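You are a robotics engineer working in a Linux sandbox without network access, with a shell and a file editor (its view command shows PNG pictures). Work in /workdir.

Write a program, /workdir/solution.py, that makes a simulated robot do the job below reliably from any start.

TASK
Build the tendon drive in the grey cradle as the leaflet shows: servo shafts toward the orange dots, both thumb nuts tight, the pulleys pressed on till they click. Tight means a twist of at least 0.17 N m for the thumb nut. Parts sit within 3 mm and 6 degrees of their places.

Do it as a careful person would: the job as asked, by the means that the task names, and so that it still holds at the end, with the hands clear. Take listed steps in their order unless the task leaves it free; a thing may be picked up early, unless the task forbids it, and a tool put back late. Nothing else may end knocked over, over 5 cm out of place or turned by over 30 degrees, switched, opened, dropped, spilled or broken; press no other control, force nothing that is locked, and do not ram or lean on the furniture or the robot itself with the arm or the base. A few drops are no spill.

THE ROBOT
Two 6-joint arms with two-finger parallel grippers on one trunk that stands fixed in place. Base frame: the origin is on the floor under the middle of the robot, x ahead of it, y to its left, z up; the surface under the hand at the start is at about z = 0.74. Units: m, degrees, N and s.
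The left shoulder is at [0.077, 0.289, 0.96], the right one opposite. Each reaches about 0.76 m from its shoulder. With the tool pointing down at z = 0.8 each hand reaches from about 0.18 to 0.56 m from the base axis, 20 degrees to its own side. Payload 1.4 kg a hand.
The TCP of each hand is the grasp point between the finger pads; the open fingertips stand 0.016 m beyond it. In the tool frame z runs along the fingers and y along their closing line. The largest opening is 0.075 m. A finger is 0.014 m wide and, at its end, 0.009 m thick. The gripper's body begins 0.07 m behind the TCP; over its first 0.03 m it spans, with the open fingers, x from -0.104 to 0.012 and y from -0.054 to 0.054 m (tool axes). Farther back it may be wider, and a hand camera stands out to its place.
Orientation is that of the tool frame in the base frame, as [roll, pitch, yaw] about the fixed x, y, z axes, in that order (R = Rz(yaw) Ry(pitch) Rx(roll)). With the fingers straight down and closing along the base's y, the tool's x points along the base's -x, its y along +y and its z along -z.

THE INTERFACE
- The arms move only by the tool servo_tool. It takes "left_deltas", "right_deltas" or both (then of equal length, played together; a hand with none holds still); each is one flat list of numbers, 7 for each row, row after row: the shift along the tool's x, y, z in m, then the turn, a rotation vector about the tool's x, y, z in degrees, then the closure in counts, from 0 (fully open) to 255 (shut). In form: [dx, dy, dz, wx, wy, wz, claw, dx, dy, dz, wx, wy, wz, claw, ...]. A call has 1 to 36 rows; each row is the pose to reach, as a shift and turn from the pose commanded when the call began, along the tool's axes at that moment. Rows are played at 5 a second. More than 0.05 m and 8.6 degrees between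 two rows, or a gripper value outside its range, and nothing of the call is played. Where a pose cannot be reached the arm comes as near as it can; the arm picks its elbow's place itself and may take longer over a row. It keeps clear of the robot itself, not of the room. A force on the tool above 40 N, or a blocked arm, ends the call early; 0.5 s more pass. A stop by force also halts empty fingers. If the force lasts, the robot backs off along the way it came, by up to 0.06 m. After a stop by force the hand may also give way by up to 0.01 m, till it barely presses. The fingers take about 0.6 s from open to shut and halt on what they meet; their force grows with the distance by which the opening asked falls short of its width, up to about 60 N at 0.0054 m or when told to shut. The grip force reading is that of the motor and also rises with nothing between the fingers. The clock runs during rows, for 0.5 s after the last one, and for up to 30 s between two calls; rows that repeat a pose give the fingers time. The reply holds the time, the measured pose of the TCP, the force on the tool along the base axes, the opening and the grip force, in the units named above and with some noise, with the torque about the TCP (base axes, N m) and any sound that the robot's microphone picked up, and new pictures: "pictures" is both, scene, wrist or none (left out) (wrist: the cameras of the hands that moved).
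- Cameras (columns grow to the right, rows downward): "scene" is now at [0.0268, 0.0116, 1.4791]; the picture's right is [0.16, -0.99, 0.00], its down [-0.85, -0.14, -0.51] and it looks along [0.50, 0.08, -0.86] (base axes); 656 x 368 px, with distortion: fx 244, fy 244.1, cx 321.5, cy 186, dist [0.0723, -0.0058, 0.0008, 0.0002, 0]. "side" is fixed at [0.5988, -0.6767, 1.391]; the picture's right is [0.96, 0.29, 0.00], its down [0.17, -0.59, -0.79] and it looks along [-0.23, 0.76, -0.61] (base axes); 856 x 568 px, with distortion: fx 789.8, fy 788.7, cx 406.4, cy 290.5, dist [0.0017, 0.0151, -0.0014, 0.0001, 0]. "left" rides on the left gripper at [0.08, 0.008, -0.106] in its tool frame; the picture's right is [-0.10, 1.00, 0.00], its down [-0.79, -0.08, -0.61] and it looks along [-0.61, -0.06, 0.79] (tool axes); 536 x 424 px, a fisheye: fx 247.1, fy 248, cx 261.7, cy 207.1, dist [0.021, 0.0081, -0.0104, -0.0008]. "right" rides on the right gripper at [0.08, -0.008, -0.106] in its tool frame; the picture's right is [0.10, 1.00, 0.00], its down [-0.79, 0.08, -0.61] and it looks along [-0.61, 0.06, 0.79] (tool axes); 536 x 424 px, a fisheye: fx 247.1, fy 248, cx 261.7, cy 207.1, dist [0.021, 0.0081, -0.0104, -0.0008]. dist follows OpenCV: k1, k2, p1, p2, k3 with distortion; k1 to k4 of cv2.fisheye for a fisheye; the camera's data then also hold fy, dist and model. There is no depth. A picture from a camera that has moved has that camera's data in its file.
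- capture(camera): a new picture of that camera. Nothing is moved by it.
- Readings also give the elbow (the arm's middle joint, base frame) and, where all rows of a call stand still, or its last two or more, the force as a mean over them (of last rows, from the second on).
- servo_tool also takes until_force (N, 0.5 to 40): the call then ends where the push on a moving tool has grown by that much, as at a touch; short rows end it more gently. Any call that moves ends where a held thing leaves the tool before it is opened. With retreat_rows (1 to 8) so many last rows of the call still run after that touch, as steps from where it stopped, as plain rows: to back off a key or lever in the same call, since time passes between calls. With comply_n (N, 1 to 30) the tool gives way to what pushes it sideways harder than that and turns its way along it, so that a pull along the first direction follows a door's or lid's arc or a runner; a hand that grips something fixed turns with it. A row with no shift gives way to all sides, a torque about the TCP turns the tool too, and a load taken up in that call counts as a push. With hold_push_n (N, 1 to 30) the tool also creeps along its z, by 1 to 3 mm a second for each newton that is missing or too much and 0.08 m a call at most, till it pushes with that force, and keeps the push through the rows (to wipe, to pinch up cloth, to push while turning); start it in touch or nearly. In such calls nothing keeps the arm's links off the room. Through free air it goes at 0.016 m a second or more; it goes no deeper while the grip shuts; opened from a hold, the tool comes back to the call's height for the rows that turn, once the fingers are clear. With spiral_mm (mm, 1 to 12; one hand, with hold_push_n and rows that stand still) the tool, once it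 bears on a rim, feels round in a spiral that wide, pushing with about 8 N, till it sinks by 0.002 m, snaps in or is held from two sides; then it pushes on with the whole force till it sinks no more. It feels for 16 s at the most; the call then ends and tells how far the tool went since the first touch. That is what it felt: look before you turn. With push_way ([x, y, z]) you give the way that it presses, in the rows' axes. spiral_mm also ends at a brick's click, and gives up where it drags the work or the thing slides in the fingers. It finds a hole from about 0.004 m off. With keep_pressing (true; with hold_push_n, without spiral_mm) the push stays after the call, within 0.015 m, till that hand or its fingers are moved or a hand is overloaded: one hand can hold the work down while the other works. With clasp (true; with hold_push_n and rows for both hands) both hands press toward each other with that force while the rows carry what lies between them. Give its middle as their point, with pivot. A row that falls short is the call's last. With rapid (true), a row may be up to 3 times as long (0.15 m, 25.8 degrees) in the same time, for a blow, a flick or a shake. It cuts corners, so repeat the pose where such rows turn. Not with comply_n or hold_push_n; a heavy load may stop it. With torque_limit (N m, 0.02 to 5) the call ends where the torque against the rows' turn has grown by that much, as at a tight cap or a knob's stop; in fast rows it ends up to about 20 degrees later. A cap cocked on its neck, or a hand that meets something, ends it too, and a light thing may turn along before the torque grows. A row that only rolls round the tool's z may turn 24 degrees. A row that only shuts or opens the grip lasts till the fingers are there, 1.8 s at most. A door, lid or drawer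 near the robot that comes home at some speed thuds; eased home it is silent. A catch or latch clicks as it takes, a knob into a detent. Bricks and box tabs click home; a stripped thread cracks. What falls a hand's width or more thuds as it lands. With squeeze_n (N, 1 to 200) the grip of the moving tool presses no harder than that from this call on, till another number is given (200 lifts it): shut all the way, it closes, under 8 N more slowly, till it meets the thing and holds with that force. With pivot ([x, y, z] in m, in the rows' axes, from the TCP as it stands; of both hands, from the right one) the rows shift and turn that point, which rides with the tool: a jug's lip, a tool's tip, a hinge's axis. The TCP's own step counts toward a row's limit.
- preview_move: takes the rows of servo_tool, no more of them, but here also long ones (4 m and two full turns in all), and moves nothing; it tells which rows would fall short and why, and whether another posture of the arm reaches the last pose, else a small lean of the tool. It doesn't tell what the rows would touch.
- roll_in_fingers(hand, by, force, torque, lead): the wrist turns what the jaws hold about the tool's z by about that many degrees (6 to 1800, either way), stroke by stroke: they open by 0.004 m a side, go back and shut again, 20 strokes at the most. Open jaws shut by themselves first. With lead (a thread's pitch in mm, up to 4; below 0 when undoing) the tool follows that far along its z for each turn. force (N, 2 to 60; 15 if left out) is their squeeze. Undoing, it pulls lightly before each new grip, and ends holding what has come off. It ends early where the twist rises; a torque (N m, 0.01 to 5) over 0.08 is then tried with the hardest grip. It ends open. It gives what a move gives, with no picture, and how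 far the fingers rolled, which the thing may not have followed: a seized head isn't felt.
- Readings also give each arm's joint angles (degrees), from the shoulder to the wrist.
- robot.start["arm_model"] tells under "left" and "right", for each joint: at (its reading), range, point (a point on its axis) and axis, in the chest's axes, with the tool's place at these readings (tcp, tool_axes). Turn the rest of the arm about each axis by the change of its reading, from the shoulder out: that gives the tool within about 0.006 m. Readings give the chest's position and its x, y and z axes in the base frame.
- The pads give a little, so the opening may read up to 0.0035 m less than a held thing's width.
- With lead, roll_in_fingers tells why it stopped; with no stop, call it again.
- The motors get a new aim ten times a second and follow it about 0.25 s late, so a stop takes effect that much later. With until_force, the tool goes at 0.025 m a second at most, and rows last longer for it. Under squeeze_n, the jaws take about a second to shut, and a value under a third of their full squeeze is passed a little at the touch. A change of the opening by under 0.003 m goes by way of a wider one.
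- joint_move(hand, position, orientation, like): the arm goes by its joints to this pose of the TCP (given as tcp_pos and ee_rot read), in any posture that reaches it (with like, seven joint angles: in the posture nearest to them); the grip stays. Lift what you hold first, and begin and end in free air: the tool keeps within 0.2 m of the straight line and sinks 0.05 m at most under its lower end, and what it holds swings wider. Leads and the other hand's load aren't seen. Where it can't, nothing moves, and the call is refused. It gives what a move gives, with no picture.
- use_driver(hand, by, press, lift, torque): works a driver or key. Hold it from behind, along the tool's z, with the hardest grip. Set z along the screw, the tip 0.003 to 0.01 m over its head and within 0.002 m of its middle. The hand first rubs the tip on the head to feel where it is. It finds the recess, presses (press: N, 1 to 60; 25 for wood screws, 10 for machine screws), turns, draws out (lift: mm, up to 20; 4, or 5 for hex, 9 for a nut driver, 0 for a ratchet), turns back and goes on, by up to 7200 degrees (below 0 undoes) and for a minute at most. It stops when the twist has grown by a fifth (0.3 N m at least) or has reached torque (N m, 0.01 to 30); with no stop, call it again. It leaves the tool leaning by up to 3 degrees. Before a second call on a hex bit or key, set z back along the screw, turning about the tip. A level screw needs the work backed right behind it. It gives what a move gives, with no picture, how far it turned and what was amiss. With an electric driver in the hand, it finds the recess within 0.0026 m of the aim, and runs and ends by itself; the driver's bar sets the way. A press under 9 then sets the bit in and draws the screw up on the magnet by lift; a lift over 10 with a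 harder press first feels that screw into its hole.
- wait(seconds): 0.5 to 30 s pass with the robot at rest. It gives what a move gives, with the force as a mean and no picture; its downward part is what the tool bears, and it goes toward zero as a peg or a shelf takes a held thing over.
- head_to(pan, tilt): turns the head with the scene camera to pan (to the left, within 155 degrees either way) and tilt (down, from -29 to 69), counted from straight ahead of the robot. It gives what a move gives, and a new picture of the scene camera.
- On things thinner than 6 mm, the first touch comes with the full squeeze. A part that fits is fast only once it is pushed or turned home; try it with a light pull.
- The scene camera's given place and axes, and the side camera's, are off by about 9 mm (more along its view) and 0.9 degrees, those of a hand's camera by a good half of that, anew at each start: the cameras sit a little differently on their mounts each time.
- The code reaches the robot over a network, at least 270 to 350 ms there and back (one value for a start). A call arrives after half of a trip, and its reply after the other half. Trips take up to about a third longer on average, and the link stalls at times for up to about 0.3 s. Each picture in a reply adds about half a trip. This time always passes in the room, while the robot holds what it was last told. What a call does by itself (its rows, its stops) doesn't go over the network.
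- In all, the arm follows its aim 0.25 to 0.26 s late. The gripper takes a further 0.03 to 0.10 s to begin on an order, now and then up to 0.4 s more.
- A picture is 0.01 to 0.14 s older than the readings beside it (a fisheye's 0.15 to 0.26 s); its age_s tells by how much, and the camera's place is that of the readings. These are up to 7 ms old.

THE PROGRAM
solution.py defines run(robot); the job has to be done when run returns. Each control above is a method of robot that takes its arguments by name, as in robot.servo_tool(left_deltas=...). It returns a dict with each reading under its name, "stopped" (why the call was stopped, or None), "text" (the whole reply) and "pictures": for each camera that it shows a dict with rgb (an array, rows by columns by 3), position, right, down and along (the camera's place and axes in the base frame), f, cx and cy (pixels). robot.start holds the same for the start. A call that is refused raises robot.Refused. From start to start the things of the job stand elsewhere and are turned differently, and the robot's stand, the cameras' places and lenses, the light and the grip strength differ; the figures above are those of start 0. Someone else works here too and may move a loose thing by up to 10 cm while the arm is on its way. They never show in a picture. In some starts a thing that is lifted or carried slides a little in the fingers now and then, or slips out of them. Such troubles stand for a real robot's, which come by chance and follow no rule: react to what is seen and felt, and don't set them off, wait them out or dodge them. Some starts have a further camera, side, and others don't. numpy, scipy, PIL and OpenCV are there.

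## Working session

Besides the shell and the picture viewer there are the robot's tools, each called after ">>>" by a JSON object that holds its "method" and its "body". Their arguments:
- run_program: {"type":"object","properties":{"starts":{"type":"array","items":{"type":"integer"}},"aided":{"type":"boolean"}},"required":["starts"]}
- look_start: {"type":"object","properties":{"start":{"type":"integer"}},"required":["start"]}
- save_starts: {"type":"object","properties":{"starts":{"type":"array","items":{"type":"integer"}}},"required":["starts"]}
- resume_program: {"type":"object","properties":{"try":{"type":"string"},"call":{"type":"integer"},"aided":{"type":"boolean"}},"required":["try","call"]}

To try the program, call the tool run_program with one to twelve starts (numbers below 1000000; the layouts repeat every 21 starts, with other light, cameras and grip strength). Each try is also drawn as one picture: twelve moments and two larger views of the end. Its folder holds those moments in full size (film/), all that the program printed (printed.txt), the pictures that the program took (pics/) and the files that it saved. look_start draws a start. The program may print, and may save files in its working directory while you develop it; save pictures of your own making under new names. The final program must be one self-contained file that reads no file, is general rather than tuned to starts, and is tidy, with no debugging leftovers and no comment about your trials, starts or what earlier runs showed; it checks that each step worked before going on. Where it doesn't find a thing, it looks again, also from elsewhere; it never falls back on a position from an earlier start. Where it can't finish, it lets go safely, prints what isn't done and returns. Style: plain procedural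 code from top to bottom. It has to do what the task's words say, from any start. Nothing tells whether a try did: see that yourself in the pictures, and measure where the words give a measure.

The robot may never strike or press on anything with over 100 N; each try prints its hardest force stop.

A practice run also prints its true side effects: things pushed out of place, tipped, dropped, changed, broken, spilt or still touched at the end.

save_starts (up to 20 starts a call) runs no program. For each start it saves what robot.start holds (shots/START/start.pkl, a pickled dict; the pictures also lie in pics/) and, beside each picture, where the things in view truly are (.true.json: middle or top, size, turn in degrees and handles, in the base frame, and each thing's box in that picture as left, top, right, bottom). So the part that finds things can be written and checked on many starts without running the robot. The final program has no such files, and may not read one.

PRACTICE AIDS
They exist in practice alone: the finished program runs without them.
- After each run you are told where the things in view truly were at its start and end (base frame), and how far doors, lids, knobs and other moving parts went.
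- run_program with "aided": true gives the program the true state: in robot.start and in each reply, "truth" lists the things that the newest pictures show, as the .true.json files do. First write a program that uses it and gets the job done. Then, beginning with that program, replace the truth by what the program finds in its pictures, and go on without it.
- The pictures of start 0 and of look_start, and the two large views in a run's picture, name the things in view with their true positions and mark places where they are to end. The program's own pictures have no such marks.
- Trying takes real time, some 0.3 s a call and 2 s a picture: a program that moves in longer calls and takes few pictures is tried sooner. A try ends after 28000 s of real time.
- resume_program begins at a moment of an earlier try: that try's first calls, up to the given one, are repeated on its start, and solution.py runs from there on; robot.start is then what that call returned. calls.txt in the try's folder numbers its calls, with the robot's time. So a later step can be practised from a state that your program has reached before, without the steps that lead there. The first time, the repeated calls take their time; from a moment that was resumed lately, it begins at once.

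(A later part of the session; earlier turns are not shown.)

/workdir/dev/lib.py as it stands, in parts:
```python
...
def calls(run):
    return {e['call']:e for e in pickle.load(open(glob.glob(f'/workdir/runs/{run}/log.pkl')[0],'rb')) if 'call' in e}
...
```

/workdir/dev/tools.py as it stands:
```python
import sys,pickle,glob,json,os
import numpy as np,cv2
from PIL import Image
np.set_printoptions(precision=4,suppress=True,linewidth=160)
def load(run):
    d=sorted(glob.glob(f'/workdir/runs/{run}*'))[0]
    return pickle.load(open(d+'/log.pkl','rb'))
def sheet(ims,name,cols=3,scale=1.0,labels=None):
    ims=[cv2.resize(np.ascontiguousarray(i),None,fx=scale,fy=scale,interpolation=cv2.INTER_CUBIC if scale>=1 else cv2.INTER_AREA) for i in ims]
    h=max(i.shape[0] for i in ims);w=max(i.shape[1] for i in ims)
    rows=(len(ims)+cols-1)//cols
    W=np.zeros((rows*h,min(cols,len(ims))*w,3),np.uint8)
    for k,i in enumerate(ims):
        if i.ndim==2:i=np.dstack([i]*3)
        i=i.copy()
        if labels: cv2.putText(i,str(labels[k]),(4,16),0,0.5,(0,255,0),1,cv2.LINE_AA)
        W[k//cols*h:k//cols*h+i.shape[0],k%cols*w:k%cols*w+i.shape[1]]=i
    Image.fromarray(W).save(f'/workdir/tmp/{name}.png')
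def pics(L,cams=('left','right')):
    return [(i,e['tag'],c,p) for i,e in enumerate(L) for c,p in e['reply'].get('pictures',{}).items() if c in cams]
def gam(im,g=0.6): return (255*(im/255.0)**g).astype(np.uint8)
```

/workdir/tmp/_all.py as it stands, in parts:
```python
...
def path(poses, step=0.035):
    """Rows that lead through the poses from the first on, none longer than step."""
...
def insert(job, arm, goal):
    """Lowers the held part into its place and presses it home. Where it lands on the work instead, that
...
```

```bash
cd /workdir; grep -n "twists\|SHORT\|SETBACK\|stroke" runs/026_start56/notes.txt | cut -c1-330 | head -60; cat tmp/t39.py
```

```text
172:273 635s     twists [0.11, 0.04, 0.05, 0.03, 0.03, 0.03, 0.04] 
173:279 645s     stroke 210 211 False 0.06 23.5 [-0.   0.6 -0.9]
174:286 658s     stroke 210 210 False 0.05 23.8 [-0.7  2.5 -0.3]
175:293 670s     stroke 210 210 False 0.08 23.2 [-1.1  1.6 -2. ]
176:300 683s     stroke 210 210 False 0.02 23.6 [-0.3  0.8 -3.7]
177:307 696s     stroke 210 211 False 0.1 23.6 [ 0.2  0.2 -0.7]
178:314 709s     stroke 210 210 False 0.07 23.5 [-1.2  1.5 -0.9]
179:321 722s     stroke 210 211 False 0.09 23.1 [-0.1  0.4 -1.3]
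180:328 735s     stroke 210 211 False 0.08 23.5 [-0.5  2.1  0.1]
181:335 749s     stroke 210 211 False 0.08 23.5 [-1.1  0.2 -1.1]
182:342 762s     stroke 210 211 False 0.08 23.6 [-0.1  1.1 -1.4]
183:349 776s     stroke 210 210 False 0.18 23.8 [-1.3  2.5 -2.6]
184:355 785s     SHORT 3.3 131.3 ['stopped in row 3 (right hand): the torque grew by the amount asked; the commanded pose is now the measured one']
185:355 785s     stroke 210 17 True -0.13 24.1 [-0.2  1.6  1.1]
186:366 800s     twists [0.11, 0.2, 0.28, 0.31, 0.39, 0.36] None
196:377 828s SETBACK the nut is not where it was
218:416 905s     twists [0.09, 0.04, 0.07, 0.07, 0.06, 0.06, 0.06] 
219:421 913s     stroke 100 101 False -0.04 23.4 [-0.3 -1.   0.1]
220:426 923s     stroke 100 101 False 0.11 23.9 [ 1.2 -1.   2.2]
221:431 932s     stroke 100 101 False 0.08 23.9 [3.9 1.  6.3]
222:436 941s     stroke 100 101 False 0.12 23.3 [-2.   0.2 -3.6]
223:441 950s     stroke 100 101 False 0.16 23.7 [-0.6 -1.4 -2.5]
224:446 959s     stroke 100 101 False 0.07 24.1 [ 1.3 -1.1  2.9]
225:451 968s     stroke 100 101 False 0.05 23.4 [ 2.1 -0.1  2.4]
226:456 978s     stroke 100 100 False 0.08 23.6 [-0.1 -0.9  0.2]
227:461 987s     stroke 100 101 False 0.12 23.8 [-1.4 -0.7 -1. ]
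228:466 996s     stroke 100 101 False 0.08 23.9 [ 2.7 -0.3  3.3]
229:471 1005s     stroke 100 101 False 0.09 23.7 [ 0.2 -0.4  1. ]
230:476 1014s     stroke 100 101 False 0.14 23.7 [ 0.8 -0.1 -1.2]
231:481 1023s     stroke 100 101 False 0.1 24.1 [2.  1.2 0.4]
232:486 1033s     stroke 100 100 False 0.1 23.8 [-0.3 -0.2  0.3]
233:491 1042s     stroke 100 100 False 0.09 23.4 [-0.9 -0.8  1.2]
234:496 1051s     stroke 100 101 False 0.13 23.7 [-1.   1.4 -0.2]
235:501 1061s     stroke 100 101 False 0.09 24.0 [ 0.1 -1.8  1.3]
236:506 1070s     stroke 100 101 False 0.12 23.9 [ 2.2 -1.3  3.2]
237:511 1079s     stroke 100 101 False 0.13 23.3 [2.2 1.6 2.6]
238:516 1088s     stroke 100 101 False 0.08 23.6 [-0.5 -0.8 -3.1]
239:521 1098s     SHORT 3.8 1.7 ['stopped in row 5 (right hand): the torque grew by the amount asked; the commanded pose is now the measured one']
240:521 1098s     stroke 100 99 True 0.01 23.4 [-1.1 -0.8 -3.6]
241:542 1130s     twists [0.14, 0.16, 0.24, 0.22, 0.17, 0.22, 0.2, 0.2, 0.24, 0.25, 0.25, 0.21, 0.27, 0.3, 0.27, 0.26] None
242:563 1161s     twists [0.22, 0.25, 0.32, 0.26, 0.29, 0.24, 0.22, 0.27, 0.33, 0.33, 0.32, 0.31, 0.41, 0.36, 0.13, 0.18] None
243:574 1177s     SHORT 15.8 3.5 ['stopped in row 3 (right hand): the held thing left the tool; the commanded pose is now the measured one']
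244:574 1177s SETBACK the right arm did not get there: stopped in row 3 (right hand): the held thing left the tool; the commanded pose is now the measured one
250:584 1208s SETBACK the nut is not where it was
256:593 1238s SETBACK the nut is not where it was
262:602 1267s SETBACK the nut is not where it was
268:611 1296s SETBACK the nut is not where it was
274:620 1325s SETBACK the nut is not where it was
import sys;sys.path.insert(0,'/workdir/dev')
from lib import *
run=sys.argv[1];C=calls(run);a,b=int(sys.argv[2]),int(sys.argv[3])
job,move=pickle.load(open([f for f in sorted(glob.glob(f'/workdir/runs/{run}/state*.pkl')) if int(f[-7:-4])<a][-1],'rb'))
arm=move['arm'];h=arm['hand'];S=shown(run);k=[n for n in S if int(n[:3])<a][-1];arm['trim']=S[k]['arms'][h]['trim']
for c in range(a,b+1):
    r=C[c]['reply'];t=as_true(arm,read_pose(r,h))
    print(c,len(C[c]['words'][h+'_deltas'])//7,mm(carry(t,PADS)-move['goal'][:3,3]),'tilt %.1f roll %.1f'%(np.degrees(np.arcsin(-t[2,0])),np.degrees(np.arcsin(t[2,1]))),round(yaw_of(t[:,1:])),mm(r[h+'_finger_gap']),r[h+'_wrist_force'],r[h+'_torque'],np.round(r[h+'_joint angles'])[[0,1,3,4,5,6]])
```

```bash
cd /workdir; grep -h "twists" runs/026_start{46,58,45,50,51}/notes.txt runs/02[45]_*/notes.txt | cut -c1-200 | head -90
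```

```text
245 547s     twists [0.03, 0.09, 0.01, 0.06, 0.0, 0.04, 0.03] 
331 697s     twists [0.31, 0.31, 0.34, 0.42] -83
411 856s     twists [0.08, 0.01, 0.07, 0.04, 0.01, 0.02, 0.03] 
504 1018s     twists [0.21, 0.22, 0.21, 0.22, 0.24, 0.27, 0.27, 0.28, 0.31, 0.34, 0.33, 0.35, 0.41] -115
207 470s     twists [0.06, 0.04, 0.03, 0.08, 0.03, 0.04, 0.03] 
299 633s     twists [0.19, 0.21, 0.28, 0.27, 0.38, 0.29, 0.3, 0.23, 0.14, 0.29, 0.4, 0.46] 14
364 768s     twists [0.08, 0.04, 0.0, 0.06, 0.05, 0.04, 0.07] 
456 926s     twists [0.14, 0.21, 0.27, 0.27, 0.29, 0.28, 0.3, 0.33, 0.33, 0.34, 0.4, 0.38] 133
255 563s     twists [0.03, 0.04, 0.02, 0.04, 0.03, 0.06, 0.03] 
346 715s     twists [0.25, 0.33, 0.3, 0.33, 0.29, 0.16, 0.29, 0.39, 0.49] -53
239 545s     twists [0.05, 0.02, 0.03, 0.1, 0.06, 0.04, 0.03] 
341 732s     twists [0.13, 0.19, 0.2, 0.27, 0.33, 0.4, 0.45] 146
306 665s     twists [0.03, 0.08, 0.05, 0.02, 0.02, 0.02, 0.02] 
398 829s     twists [0.1, 0.2, 0.27, 0.35, 0.37] -105
439 908s     twists [0.02, 0.02, 0.08, 0.03, 0.04, 0.01, -0.02] 
535 1084s     twists [0.11, 0.15, 0.12, 0.1, 0.08, 0.13, 0.15, 0.27, 0.09, 0.08, 0.21, 0.22, 0.24, 0.26, 0.27, 0.3] -72
554 1111s     twists [0.17, 0.19, 0.19, 0.17, 0.23, 0.2, 0.33, 0.06, 0.2, 0.26, 0.37, 0.33, 0.27, 0.52] -120
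220 497s     twists [0.01, 0.02, 0.04, 0.04, 0.03, 0.09, 0.07] 
308 649s     twists [0.24, 0.22, 0.23, 0.25, 0.37, 0.47] -20
365 753s     twists [0.04, 0.09, 0.07, 0.08, 0.06, 0.04, 0.06] 
466 930s     twists [0.11, 0.15, 0.16, 0.19, 0.23, 0.24, 0.2, 0.26, 0.23, 0.28, 0.23, 0.27, 0.27, 0.27, 0.29, 0.28] 56
482 954s     twists [0.14, 0.2, 0.22, 0.27, 0.25, 0.36, 0.31, 0.43, 0.34, 0.41, 0.44] 16
255 539s     twists [0.03, 0.06, 0.02, 0.09, 0.02, 0.06, 0.07] 
346 693s     twists [0.2, 0.28, 0.29, 0.12, 0.2, 0.29, 0.35, 0.43, 0.51] -83
395 801s     twists [0.03, 0.02, 0.05, 0.04, 0.02, 0.06, 0.04] 
498 972s     twists [0.15, 0.18, 0.12, 0.11, -0.04, 0.2, 0.17, 0.19, 0.1, 0.24, 0.19, 0.24, 0.24, 0.21, 0.26, 0.34] -2
513 993s     twists [0.22, 0.26, 0.17, 0.18, 0.11, 0.22, 0.25, 0.29, 0.31, 0.53] -29
222 508s     twists [0.02, 0.07, 0.06, 0.02, 0.02, 0.04, 0.06] 
311 674s     twists [0.17, 0.24, 0.26, 0.33, 0.33, 0.41, 0.44] -114
242 533s     twists [0.02, 0.01, 0.01, 0.06, 0.1, 0.07, 0.05] 
336 699s     twists [0.2, 0.14, 0.15, 0.3, 0.33, 0.38, 0.4] -173
382 780s     twists [0.05, 0.12, 0.03, 0.05, 0.05, 0.06, 0.05] 
478 947s     twists [0.15, 0.17, 0.15, 0.23, 0.24, 0.22, 0.23, 0.27, 0.24, 0.24, 0.28, 0.31, 0.32, 0.36, 0.35, 0.39] 43
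490 964s     twists [0.13, 0.1, 0.23, 0.29, 0.37, 0.37, 0.4] 27
```

```bash
cd /workdir; python3 tmp/t39.py 026_start56 521 574 | cut -c1-170
```

```text
521 5 [-1.1, -0.8, 12.8] tilt 29.5 roll -0.1 78 23.4 [-5.6, -6.7, -0.1] [0.25, -0.11, 0.01] [ 47.  66.  41.  51. 114.  54.]
522 2 [0.2, 0.4, 16.9] tilt 29.9 roll 0.4 78 34.5 [-2.7, -2.6, 0.4] [0.02, 0.0, -0.02] [ 47.  66.  41.  51. 114.  54.]
523 5 [-0.3, 1.5, 17.6] tilt 30.5 roll -0.3 176 34.5 [-14.2, -10.0, -0.7] [0.0, -0.1, -0.14] [ 39.  64.  47.  46.  67. -44.]
524 2 [1.7, 2.2, 20.4] tilt 30.3 roll -0.5 176 34.5 [-3.1, -1.8, -0.5] [0.03, -0.04, -0.01] [ 39.  64.  45.  47.  67. -44.]
525 2 [0.4, 3.1, 20.9] tilt 30.4 roll -0.4 176 22.9 [2.0, 2.2, 0.3] [-0.03, 0.13, -0.01] [ 39.  64.  45.  47.  67. -44.]
526 3 [0.3, 3.8, 20.9] tilt 30.6 roll -0.1 173 22.6 [1.9, 1.4, 1.3] [0.06, -0.22, 0.14] [ 39.  63.  48.  44.  68. -40.]
527 3 [0.3, 3.7, 21.2] tilt 30.8 roll -0.3 168 22.6 [10.0, 7.1, 1.4] [-0.02, -0.02, 0.16] [ 40.  60.  52.  40.  70. -35.]
528 3 [0.2, 3.7, 20.8] tilt 30.8 roll -0.4 163 22.6 [3.5, 2.4, 0.7] [-0.03, 0.1, 0.24] [ 40.  59.  56.  36.  72. -29.]
529 3 [0.3, 3.7, 20.6] tilt 30.8 roll -0.4 158 22.6 [3.8, 1.8, 1.4] [0.03, 0.31, 0.22] [ 40.  58.  58.  34.  74. -25.]
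530 3 [1.0, 2.9, 20.5] tilt 30.7 roll -0.3 153 22.6 [1.1, 0.7, 0.2] [-0.01, -0.22, 0.17] [ 41.  57.  59.  32.  77. -20.]
531 3 [1.4, 2.5, 20.8] tilt 30.8 roll -0.4 148 22.7 [2.0, 1.3, 0.7] [0.03, -0.02, 0.22] [ 41.  56.  61.  30.  79. -15.]
532 3 [1.7, 2.2, 20.7] tilt 30.7 roll -0.3 143 22.7 [1.4, 1.0, 0.7] [-0.01, -0.16, 0.2] [ 42.  56.  62.  29.  82. -10.]
533 3 [1.7, 2.5, 20.8] tilt 30.5 roll -0.3 138 22.7 [-2.3, -3.2, 0.1] [0.08, -0.18, 0.2] [42. 56. 62. 28. 85. -6.]
534 3 [1.8, 2.2, 20.8] tilt 30.5 roll -0.3 133 22.7 [3.1, 2.4, -1.1] [-0.06, 0.11, 0.24] [43. 55. 63. 28. 88. -1.]
535 3 [1.9, 2.0, 20.7] tilt 30.6 roll -0.3 128 22.7 [0.3, 0.3, 0.3] [0.03, 0.02, 0.25] [43. 55. 63. 28. 90.  4.]
536 3 [2.0, 1.5, 20.8] tilt 30.7 roll -0.3 123 22.7 [-1.1, -2.1, 0.6] [0.09, 0.02, 0.25] [44. 55. 63. 28. 93.  8.]
537 3 [2.1, 1.2, 20.8] tilt 30.6 roll -0.3 118 22.7 [-1.7, -2.9, -0.6] [0.06, -0.04, 0.21] [44. 56. 62. 29. 96. 13.]
538 3 [2.0, 0.9, 20.8] tilt 30.6 roll -0.3 113 22.7 [-1.9, -2.6, -0.5] [0.01, 0.03, 0.27] [44. 56. 61. 30. 98. 18.]
539 3 [1.9, 0.8, 20.6] tilt 30.6 roll -0.4 108 22.7 [-1.8, -3.2, -0.7] [0.15, 0.0, 0.3] [ 45.  57.  60.  31. 101.  23.]
540 3 [2.0, 0.5, 20.8] tilt 30.7 roll -0.4 103 22.7 [-0.9, -2.1, 0.1] [0.09, -0.01, 0.27] [ 45.  58.  58.  33. 104.  28.]
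541 3 [1.9, 0.1, 20.7] tilt 30.6 roll -0.3 98 22.7 [-1.0, -3.3, -1.0] [0.05, -0.05, 0.26] [ 46.  58.  56.  36. 106.  32.]
542 1 [2.0, 0.1, 20.7] tilt 30.6 roll -0.3 98 22.7 [-1.4, -2.2, -0.9] [0.06, -0.07, 0.27] [ 46.  58.  56.  36. 106.  32.]
543 2 [3.3, -0.6, 23.9] tilt 30.7 roll -0.1 97 34.8 [2.3, 2.0, -1.4] [-0.07, -0.01, 0.02] [ 46.  59.  55.  37. 106.  34.]
544 4 [0.8, 2.2, 20.3] tilt 30.4 roll -0.8 176 34.8 [-13.9, -10.1, 0.1] [0.03, -0.13, -0.15] [ 39.  63.  46.  46.  67. -44.]
545 2 [0.4, 1.1, 17.7] tilt 30.2 roll 0.0 176 34.8 [-3.4, -2.2, -0.1] [0.02, -0.05, -0.04] [ 39.  64.  45.  47.  67. -44.]
546 2 [0.1, 2.5, 17.9] tilt 30.2 roll 0.0 176 23.6 [1.7, 2.6, 1.8] [0.06, -0.09, 0.04] [ 39.  65.  44.  48.  67. -44.]
547 3 [-0.7, 2.4, 18.0] tilt 30.6 roll -0.0 173 23.6 [4.1, 2.1, 0.4] [0.0, 0.08, 0.22] [ 39.  62.  49.  44.  68. -40.]
548 3 [-0.8, 2.4, 17.8] tilt 30.5 roll 0.0 168 23.6 [3.9, 2.2, 0.3] [0.02, -0.09, 0.25] [ 40.  61.  52.  40.  70. -35.]
549 3 [-0.7, 2.3, 18.0] tilt 30.5 roll -0.0 163 23.6 [3.4, 1.8, 0.3] [0.0, 0.04, 0.32] [ 40.  59.  55.  37.  72. -30.]
550 3 [-0.5, 2.0, 18.0] tilt 30.4 roll -0.0 159 23.6 [4.6, 2.5, 0.4] [-0.04, -0.03, 0.26] [ 40.  58.  57.  34.  74. -25.]
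551 3 [-0.6, 2.1, 17.7] tilt 30.4 roll -0.2 154 23.6 [3.6, 2.4, 0.5] [-0.02, -0.05, 0.29] [ 41.  57.  60.  32.  76. -20.]
552 3 [0.2, 2.5, 17.9] tilt 30.2 roll -0.2 148 23.4 [3.7, 1.9, 0.7] [-0.07, 0.09, 0.24] [ 41.  57.  60.  31.  79. -15.]
553 3 [1.4, 3.1, 17.9] tilt 30.6 roll -0.3 143 22.9 [3.6, 2.9, -0.2] [0.01, 0.14, 0.22] [ 42.  56.  62.  29.  82. -10.]
554 3 [1.5, 3.4, 17.7] tilt 30.8 roll -0.3 138 22.9 [2.6, 1.6, -0.6] [-0.03, -0.04, 0.27] [42. 56. 63. 28. 85. -6.]
555 3 [2.0, 3.2, 17.7] tilt 30.7 roll -0.3 134 22.9 [3.2, 2.8, 0.1] [-0.2, -0.06, 0.33] [43. 56. 63. 27. 87. -2.]
556 3 [2.2, 2.9, 17.8] tilt 30.6 roll -0.4 129 22.9 [3.8, 1.6, 0.0] [-0.13, -0.03, 0.33] [43. 56. 63. 27. 90.  3.]
557 3 [2.4, 2.4, 17.6] tilt 30.7 roll -0.3 124 22.9 [-1.4, -2.1, -1.6] [-0.07, -0.1, 0.32] [44. 56. 63. 27. 93.  8.]
558 3 [2.5, 2.0, 17.7] tilt 30.8 roll -0.4 119 22.9 [-1.0, -2.7, -1.8] [-0.11, -0.08, 0.31] [44. 56. 63. 28. 96. 13.]
559 3 [3.0, 1.9, 17.6] tilt 30.6 roll -0.2 114 22.6 [-2.2, -4.4, -2.0] [0.06, -0.05, 0.41] [44. 56. 61. 29. 98. 17.]
560 3 [3.3, 1.8, 18.0] tilt 30.8 roll 0.0 109 22.7 [-0.2, -0.5, -1.3] [-0.03, -0.06, 0.36] [ 45.  57.  60.  30. 101.  22.]
561 3 [6.2, 1.5, 19.2] tilt 31.6 roll 0.6 102 20.5 [-1.6, -4.0, -0.3] [0.22, -0.04, 0.13] [ 45.  58.  59.  32. 104.  29.]
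562 3 [7.0, 1.2, 19.6] tilt 31.4 roll 0.9 97 20.0 [-1.4, -4.1, -0.8] [0.15, -0.02, 0.18] [ 45.  58.  57.  34. 106.  34.]
563 1 [7.0, 1.2, 19.6] tilt 31.4 roll 0.9 97 19.9 [-0.7, -3.5, -1.3] [0.1, -0.05, 0.15] [ 45.  58.  57.  34. 106.  34.]
564 2 [3.1, 1.3, 20.6] tilt 30.8 roll 0.6 97 34.0 [-1.5, -2.9, 0.5] [0.02, -0.06, 0.09] [ 46.  59.  56.  35. 106.  34.]
565 4 [0.2, 3.4, 19.1] tilt 30.5 roll -0.6 176 34.0 [-13.0, -8.3, 0.1] [0.0, -0.13, -0.09] [ 39.  64.  46.  46.  67. -44.]
566 2 [0.4, 0.6, 19.7] tilt 30.1 roll -0.1 176 34.0 [-4.3, -2.2, -0.6] [0.03, -0.03, 0.0] [ 39.  64.  44.  48.  67. -44.]
567 2 [-0.4, 2.5, 19.9] tilt 30.2 roll -0.2 176 22.9 [1.1, 0.7, -0.2] [-0.01, 0.06, 0.04] [ 39.  64.  44.  48.  67. -44.]
568 3 [-0.7, 2.6, 19.9] tilt 30.5 roll -0.4 173 22.9 [4.3, 1.8, 0.1] [0.02, -0.16, 0.24] [ 39.  62.  48.  44.  68. -41.]
569 3 [-0.8, 2.4, 19.8] tilt 30.6 roll -0.4 169 22.9 [-0.3, -0.9, 0.6] [-0.07, -0.06, 0.38] [ 40.  60.  52.  40.  69. -36.]
570 3 [-0.5, 2.5, 19.9] tilt 30.9 roll -0.3 164 23.1 [4.1, 1.9, 0.5] [-0.11, -0.07, 0.35] [ 40.  59.  56.  37.  71. -31.]
571 3 [-0.6, 3.1, 19.9] tilt 30.5 roll -0.4 159 23.0 [3.3, 2.0, 0.2] [-0.12, 0.05, 0.43] [ 40.  58.  57.  35.  74. -26.]
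572 3 [0.4, 3.5, 19.8] tilt 30.6 roll -0.4 153 21.5 [1.8, 0.7, -0.6] [0.05, 0.2, 0.33] [ 41.  57.  59.  32.  77. -20.]
573 3 [2.1, 5.5, 21.4] tilt 31.3 roll -0.0 148 20.4 [3.2, 3.8, 0.2] [0.02, 0.04, 0.26] [ 41.  56.  61.  30.  79. -14.]
574 3 [8.3, 10.1, 29.8] tilt 33.2 roll -0.7 142 0.1 [-1.1, -0.8, -0.7] [0.0, 0.03, 0.02] [42. 55. 62. 27. 82. -9.]
```

```bash
cd /workdir; cat dev/x9.py; grep -h -A8 "RETEST" runs/026_start{46,58}/notes.txt | cut -c1-260
```

```text
plain_install = install
NUT_MOVES = []


def install(job, move):
    plain_install(job, move)
    if move["thing"]["kind"] == "nut":
        NUT_MOVES.append(move)
        if len(NUT_MOVES) == 2:
            for move in NUT_MOVES:
                arm = move["arm"]
                make_way(job, arm)
                begin = raised(move["goal"] @ move["grasp"], 0.003)
                arm["opening"] = move["width"] + 0.01
                arm["trim"] = np.eye(4)
                travel(arm, raised(begin, 0.04))
                look_at_work(job, arm)
                settle(arm, begin)
                grip(arm, 200)
                start, out = aim_of(arm), []
                for angle in range(0, 50, 4):
                    play(arm, [spun(start, move["goal"][:3, 3], -angle)] * 3)
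                    out.append((angle, arm["reply"][arm["hand"] + "_torque"][2], true_yaw(arm, move["goal"][:3, 3])))
                    if out[-1][1] > 0.42:
                        break
                note("RETEST", out)
                let_go(arm, move["width"] + LOOSE)
526 1054s RETEST [(0, 0.02, -83), (4, 0.16, -83), (8, 0.24, -83), (12, 0.34, -83), (16, 0.43, -84)]
533 1074s     work 0.83 [0.6 0.2 0.1] [ 0.  -0.  -0.2]
537 1080s     settled 4 [2.3 1.9 3.8] 0.72
554 1104s RETEST [(0, -0.02, -115), (4, 0.26, -116), (8, 0.34, -119), (12, 0.39, -123), (16, 0.39, -127), (20, 0.42, -130), (24, 0.35, -134), (28, 0.44, -137)]
556 1107s CHECKPOINT pulley
560 1118s survey [('re', 665.0, 94.0, 0), ('pu', 593.0, -113.0, 0.77), ('pu', 421.0, -105.0, 0.73), ('pu', 717.0, -49.0, 0.56)]
560 1118s MOVE pulley [ 421. -105.] 0 left tilt 20 width 28.1 -> 1 [470.  57.] -19 cost 4.0
562 1126s     lies [0.89]
562 1126s   inspect 0.89 [-1.6 -0.5 -0. ] 0 (0, 0, 0)
562 1126s MOVE pulley [ 420. -106.] 0 left tilt 20 width 28.1 -> 1 [470.  57.] -19 cost 4.0
564 1130s   sight 0.88 [-0.4 -0.6  0. ] ERR [-1.7 -3.8  0. ] true [ -62. -158.    0.] tilt 0
565 1132s     settled 1 [-0.2  0.   0. ] 0.26
--
487 978s RETEST [(0, -0.03, 14), (4, 0.33, 14), (8, 0.29, 14), (12, 0.21, 14), (16, 0.06, 14), (20, 0.15, 14), (24, 0.3, 14), (28, 0.36, 14), (32, 0.46, 13)]
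495 998s     work 0.97 [0.6 0.6 1.3] [ 0.1 -0.   0.2]
499 1004s     settled 4 [-1.2 -0.5 -0.8] 0.14
524 1037s RETEST [(0, 0.02, 133), (4, 0.35, 131), (8, 0.37, 130), (12, 0.31, 129), (16, 0.22, 129), (20, 0.18, 129), (24, 0.12, 129), (28, 0.25, 129), (32, 0.35, 128), (36, 0.38, 126), (40, 0.39, 123), (44, 0.44, 119)]
526 1040s CHECKPOINT pulley
529 1047s survey [('re', 614.0, -96.0, 0), ('pu', 384.0, -203.0, 0.82), ('pu', 503.0, -322.0, 0.79), ('pu', 381.0, -0.0, 0.67)]
529 1047s MOVE pulley [ 384. -203.] 0 right tilt 0 width 28.1 -> 0 [489. -43.] 129 cost 1.8
532 1058s     lies [0.98]
532 1058s   inspect 0.98 [ 2.6 -2.4  0. ] 0 (0, 0, 0)
532 1058s MOVE pulley [ 386. -206.] 0 right tilt -0 width 28.1 -> 0 [489. -43.] 129 cost 1.8
534 1061s   sight 0.96 [-0.1  0.5  0. ] ERR [ 0.1 -3.7  0. ] true [ -91. -198.    0.] tilt 0
535 1063s     settled 1 [-1.7  0.  -0. ] 0.05
```

```bash
cd /workdir; grep -H "SETBACK" runs/*/notes.txt | grep -i "slip\|left the tool" | cut -c1-170; echo; grep -H "  check" runs/02[3-6]*/notes.txt | awk '{print $4}' | sort -n | awk '{a[NR]=$1} END {print NR, a[1],a[2],a[3],a[int(NR*0.05)],a[int(NR*.2)],a[int(NR/2)]}'; cat dev/lib.py
```

```text
runs/019_start10/notes.txt:96 229s SETBACK the left arm did not get there: stopped in row 5 (left hand): the held thing left the tool; the commanded pose is now the measu
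runs/022_start15/notes.txt:391 738s SETBACK the left arm did not get there: stopped in row 8 (left hand): the held thing left the tool; the commanded pose is now the meas
runs/022_start7/notes.txt:367 789s SETBACK the left arm did not get there: stopped in row 5 (left hand): the held thing left the tool; the commanded pose is now the measu
runs/024_start35/notes.txt:37 108s SETBACK the right arm did not get there: stopped in row 5 (right hand): the held thing left the tool; the commanded pose is now the mea
runs/024_start35/notes.txt:111 269s SETBACK the right arm did not get there: stopped in row 5 (right hand): the held thing left the tool; the commanded pose is now the me
runs/024_start35/notes.txt:172 393s SETBACK the left arm did not get there: stopped in row 8 (left hand): the held thing left the tool; the commanded pose is now the meas
runs/026_start51/notes.txt:208 474s SETBACK the left arm did not get there: stopped in row 5 (left hand): the held thing left the tool; the commanded pose is now the meas
runs/026_start51/notes.txt:209 476s SETBACK the plate has slipped out of the fingers
runs/026_start51/notes.txt:231 525s SETBACK the left arm did not get there: stopped in row 5 (left hand): the held thing left the tool; the commanded pose is now the meas
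runs/026_start51/notes.txt:232 526s SETBACK the plate has slipped out of the fingers
runs/026_start56/notes.txt:574 1177s SETBACK the right arm did not get there: stopped in row 3 (right hand): the held thing left the tool; the commanded pose is now the m

79 0.5 0.5 0.53 0.53 0.67 0.83
from tools import *
import time
def source(upto=9):
    out=''
    for f in sorted(glob.glob('/workdir/dev/src/*.py')):
        if int(os.path.basename(f)[0])<=upto: out+=open(f).read()
    return out.replace('#SHAPES#',open('/workdir/dev/shapes_param.py').read()+'SHAPES={k:make_shapes(k,p) for k,p in PAR.items()}\n')
open('/workdir/tmp/_all.py','w').write(source())
exec(compile(source(),'/workdir/tmp/_all.py','exec'))
CP={0:(.436,0),1:(.486,.05),2:(.436,0),3:(.486,0),4:(.486,.05),5:(.436,0),6:(.385,.15),7:(.436,0),8:(.536,0),9:(.486,.05),10:(.436,.15),11:(.486,.15),12:(.486,0),13:(.385,.05),14:(.486,0),15:(.436,.05),16:(.486,0),17:(.436,.10),18:(.385,.10),19:(.385,.05),20:(.436,.10)}
NAMES={'servo':'servo','clamp plate':'plate','tendon pulley':'pulley','thumb nut':'nut','plate rest':'rest'}
def truth_things(s):
    seen={}
    for f in glob.glob(f'/workdir/shots/{s%21}/pics/*.true.json'):
        for t in json.load(open(f))['things']: seen[(t['name'],tuple(t['centre']))]=t
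    out=[thing_at('cradle',frame([*CP[s%21],0.74]))]
    for k in sorted(seen):
        t=seen[k]
        if t['name'] in NAMES:
            b=thing_at(NAMES[t['name']],frame([*t['centre'][:2],0.754 if t['name']=='clamp plate' else 0.74],yawed(t['yaw']+90)));b['true']=b['pose'].copy();out.append(b)
    return out
def overlay(view,things,others=(),scale=3,crop=None,g=0.7,pixels=2.5,at=None):
    im=cv2.resize(gam(np.clip(view['rgb'].astype(np.float32)*0.85,0,255),g),None,fx=scale,fy=scale,interpolation=cv2.INTER_CUBIC);allp=[]
    for b in things:
        own,n,mix,w=edges_of(view,b,list(things)+list(others),pixels)
        uv=project(view,carry(b['pose'],own));allp.append(uv)
        for (u,v),ww in zip((uv+0.5)*scale-0.5,w): cv2.circle(im,(int(u*16),int(v*16)),12,(0,255,0) if ww>0.9 else (0,160,255),-1,cv2.LINE_AA,4)
    if crop is not None:
        allp=np.vstack(allp);c=((allp.min(0)+allp.max(0))/2*scale).astype(int) if len(allp) else np.array([0,0])
        if at is not None: c=(project(view,np.asarray(at))*scale).astype(int)
        x=int(np.clip(c[0]-crop[0]//2,0,max(0,im.shape[1]-crop[0])));y=int(np.clip(c[1]-crop[1]//2,0,max(0,im.shape[0]-crop[1])))
        im=im[y:y+crop[1],x:x+crop[0]]
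    return im
note=lambda *a:print(*a)
show=lambda *a:None
mm=lambda v,d=1:np.round(np.asarray(v)*1e3,d).tolist()
import pickle
def shown(run):
    L=pickle.load(open(glob.glob(f'/workdir/runs/{run}/log.pkl')[0],'rb'));out={}
    for e in L:
        if 'show' in e: out[e['show'][1:]]=e
    return out
def view_from(e):
    p=dict(e['picture'],rgb=cv2.imdecode(e['picture']['rgb'],1));v=dict(view_of(p),**e['view'])
    if 'gap' in v:
        hand=min(e['arms'],key=lambda h:abs(e['arms'][h]['mount'][1,3]-0.008*(1 if p.get('hand','left')=='left' else -1))) if False else None
    return v
def calls(run):
    return {e['call']:e for e in pickle.load(open(glob.glob(f'/workdir/runs/{run}/log.pkl')[0],'rb')) if 'call' in e}
def hand_view(run,name):
    e=shown(run)[name];c=calls(run)[int(name[:3])];hand='left' if 'left_deltas' in c['words'] else 'right'
    v=view_from(e);hide_fingers(v,e['arms'][hand]['mount'],v['gap']);v['tool']=v['pose']@inv(e['arms'][hand]['mount']);return v,e,c
def true_in(e,c,start,cradle):
    """truth things of a reply in my frame"""
    T=cradle@inv(frame([*CP[start%21],0.74]));out=[]
    for t in c['reply'].get('truth',[]):
        if t['name'] in NAMES and t['name']!='plate rest':
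            k=NAMES[t['name']];h={'nut':0.0064,'pulley':0.007,'servo':0.025,'plate':0.0025}[k]
            z=t['centre'][2]-h
            if abs(z-0.74)<0.0012: z=0.74
            out.append(dict(thing_at(k,T@frame([*t['centre'][:2],z],yawed(t['yaw']+90))),tilt=t['tilt']))
    return out
```

```bash
cd /workdir; for r in 019_start10 022_start15 022_start7 024_start35 026_start51; do echo $r; grep "MOVE\|SETBACK" runs/$r/notes.txt | grep -B1 "left the tool" | cut -c1-110; done; tail -n 3 runs/024_start35/printed.txt; ls runs/024_start35 | head -20
```

```text
019_start10
87 213s MOVE servo [464. 320.] -50 left tilt 0 width 19.6 -> 0 [435. 102.] -1 cost 5.8
96 229s SETBACK the left arm did not get there: stopped in row 5 (left hand): the held thing left the tool; th
022_start15
375 712s MOVE nut [526. 144.] 0 left tilt 10 width 24.4 -> 0 [440. -44.] 49 cost 4.8
391 738s SETBACK the left arm did not get there: stopped in row 8 (left hand): the held thing left the tool; t
022_start7
355 766s MOVE nut [351. 194.] 100 left tilt 0 width 24.4 -> 1 [455.  67.] 88 cost 2.9
367 789s SETBACK the left arm did not get there: stopped in row 5 (left hand): the held thing left the tool; t
024_start35
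26 90s MOVE servo [ 432. -163.] -142 right tilt 10 width 19.6 -> 1 [501. -37.] 177 cost 1.7
37 108s SETBACK the right arm did not get there: stopped in row 5 (right hand): the held thing left the tool; 
--
102 250s MOVE servo [384. -55.] 90 right tilt 5 width 19.6 -> 0 [498. -75.] -3 cost 6.3
111 269s SETBACK the right arm did not get there: stopped in row 5 (right hand): the held thing left the tool;
--
157 365s MOVE servo [494. 156.] 99 left tilt -0 width 19.6 -> None [416. 168.] -90 cost 13.9
172 393s SETBACK the left arm did not get there: stopped in row 8 (left hand): the held thing left the tool; t
026_start51
192 443s MOVE plate [475. 350.] 1 left tilt 10/-20/r0/s0 width 46.8 -> 0 [485.  47.] 1 cost 7.3
208 474s SETBACK the left arm did not get there: stopped in row 5 (left hand): the held thing left the tool; t
--
217 496s MOVE plate [477. 345.] 2 left tilt -10/0/r0/s0 width 46.8 -> 0 [485.  47.] 1 cost 9.5
231 525s SETBACK the left arm did not get there: stopped in row 5 (left hand): the held thing left the tool; t
the left arm did not get there: stopped in row 2 (left hand): the arm was blocked; the commanded pose is now the measured one
Not done: 1 x servo, 1 x plate, 2 x nut, 3 x pulley
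calls 281 sim 638.6 real 496 cpu 115
calls.txt
film
film.png
log.pkl
notes.txt
pics
printed.txt
solution.py
state023.pkl
state042.pkl
state053.pkl
state068.pkl
state087.pkl
state097.pkl
state116.pkl
state128.pkl
state152.pkl
state171.pkl
state177.pkl
state188.pkl
```

```bash
cd /workdir; for r in 022_start15 022_start7; do echo $r; grep -A14 "left the tool" runs/$r/notes.txt | cut -c1-170; cat runs/$r/printed.txt | tail -n 4; done; python3 - <<'E'
import sys;sys.path.insert(0,'/workdir/dev')
from lib import *
for r,c0 in (('022_start15',391),('022_start7',367)):
    C=calls(r)
    print(r,C[c0]['reply']['text'][-300:])
    h='left'
    print(C[c0]['reply'][h+'_tcp_pos'])
    n=0
    for c in sorted(C):
        if c>c0 and C[c]['reply'].get('truth'):
            t=[(t['centre'],t['tilt']) for t in C[c]['reply']['truth'] if 'nut' in t['name']]
            print(c,t);n+=1
            if n>2:break
E
```

```text
022_start15
391 738s     SHORT 137.1 46.5 ['stopped in row 8 (left hand): the held thing left the tool; the commanded pose is now the measured one']
391 738s SETBACK the left arm did not get there: stopped in row 8 (left hand): the held thing left the tool; the commanded pose is now the measured one
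395 744s CHECKPOINT nut
398 750s survey [('re', 578.0, -11.0, 0), ('pu', 402.0, -268.0, 0.74), ('pu', 484.0, -135.0, 0.71), ('pu', 368.0, -124.0, 0.57), ('nu', 511.0, 103.0, 0.83)]
398 750s MOVE nut [511. 103.] 0 left tilt 10 width 24.4 -> 0 [440. -44.] 49 cost 5.8
400 758s   inspect 0.88 [-1.7 -0.8  0. ] 0
400 758s MOVE nut [509. 102.] 0 left tilt 10 width 24.4 -> 0 [440. -44.] 49 cost 5.8
402 762s   sight 0.85 [ 0.8 -0.1 -0. ] 0.0 ERR [-0.7  0.5  0.5] true [68.  62.  -0.5] tilt 0
404 765s     settled 2 [-0.7  0.5 -0.5] 0.36
406 769s     table 0.2 [0.7, 0.9, 5.6]
408 772s   sight 0.66 [0.2 0.5 0. ] 0.6 ERR [-0.5  1.1  0.5] true [68.  62.  -0.5] tilt 0
412 777s     settled 4 [ 0.3 -1.   2.7] 0.43
413 779s   gripped 23.7 24.4 28.8 [ 1.2 -1.2  5. ]
414 781s CHECKPOINT held
416 786s     work 0.59 [-0.4  0.9 -0.7] [ 0.2  0.  -0.1]
416 786s     load [0.96, 0.28, 0.29] [ 0.2 -0.1  1.9] [ 0.  -0.1  0. ] gap 23.7 ERR [-0.3  0.4  1.9] true [  0.  -86.   83.5] tilt 0
the plate is not where it was
the left arm did not get there: stopped in row 8 (left hand): the held thing left the tool; the commanded pose is now the measured one
the pulley is not where it was
calls 663 sim 1241.2 real 939 cpu 84
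022_start7
367 789s     SHORT 2.5 0.1 ['stopped in row 5 (left hand): the held thing left the tool; the commanded pose is now the measured one']
367 789s SETBACK the left arm did not get there: stopped in row 5 (left hand): the held thing left the tool; the commanded pose is now the measured one
368 790s     SHORT 0.4 0.1 ['stopped in row 1 (left hand): the held thing left the tool; the commanded pose is now the measured one']
368 790s Traceback (most recent call last):
  File "solution.py", line 1248, in build
    move_next(job, kind)
    ~~~~~~~~~^^^^^^^^^^^
  File "solution.py", line 1213, in move_next
    fetch(job, move)
    ~~~~~^^^^^^^^^^^
  File "solution.py", line 1044, in fetch
    go(arm, raised(aim_of(arm), HOVER), 0.015)
    ~~^^^^^^^^^^^^^^^^^^^^^^^^^^^^^^^^^^^^^^^^
  File "solution.py", line 748, in go
    play(arm, path([aim_of(arm), goal], step) + [goal])
    ~~~~^^^^^^^^^^^^^^^^^^^^^^^^^^^^^^^^^^^^^^^^^^^^^^^
  File "solution.py", line 733, in play
--
<run_path>.Setback: the left arm did not get there: stopped in row 5 (left hand): the held thing left the tool; the commanded pose is now the measured one

During handling of the above exception, another exception occurred:

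Traceback (most recent call last):
  File "solution.py", line 1376, in run
    real_run(Logged(robot))
    ~~~~~~~~^^^^^^^^^^^^^^^
  File "solution.py", line 1239, in run
    build(job)
    ~~~~~^^^^^
  File "solution.py", line 1252, in build
    recover(job)
    ~~~~~~~^^^^^
  File "solution.py", line 1231, in recover
--
<run_path>.Setback: the left arm did not get there: stopped in row 1 (left hand): the held thing left the tool; the commanded pose is now the measured one

    raise Setback(f"the {hand} arm did not get there: {reply['stopped'] or 'out of reach'}")
<run_path>.Setback: the left arm did not get there: stopped in row 1 (left hand): the held thing left the tool; the commanded pose is now the measured one

calls 368 sim 789.8 real 586 cpu 75
022_start15 3]
left joints allow a turn about the tool's z of: [150.0, -90.0]
chest position: [-0.0, 0.0001, 0.9598]
chest axes: [[1.0, 0.0, 0.0], [0.0, 1.0, 0.0], [0.0, 0.0, 1.0]]
head pan, tilt: [-0.1, 56.1]
stopped in row 8 (left hand): the held thing left the tool; the commanded pose is now the measured one
[0.4963, 0.087, 0.8373]
392 [([0.504, 0.112, 0.746], 0), ([0.436, 0.135, 0.794], 0)]
393 [([0.504, 0.112, 0.746], 0), ([0.436, 0.135, 0.794], 0)]
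394 [([0.504, 0.112, 0.746], 0), ([0.436, 0.135, 0.794], 0)]
022_start7 8, 1.197]
left joints allow a turn about the tool's z of: [40.0, -200.0]
chest position: [0.0, 0.0, 0.96]
chest axes: [[1.0, 0.0, 0.0], [0.0, 1.0, 0.0], [0.0, 0.0, 1.0]]
head pan, tilt: [0.1, 56.1]
stopped in row 5 (left hand): the held thing left the tool; the commanded pose is now the measured one
[0.3304, 0.2176, 0.8088]
368 [([0.436, -0.085, 0.794], 0), ([0.311, 0.19, 0.746], 0)]
```

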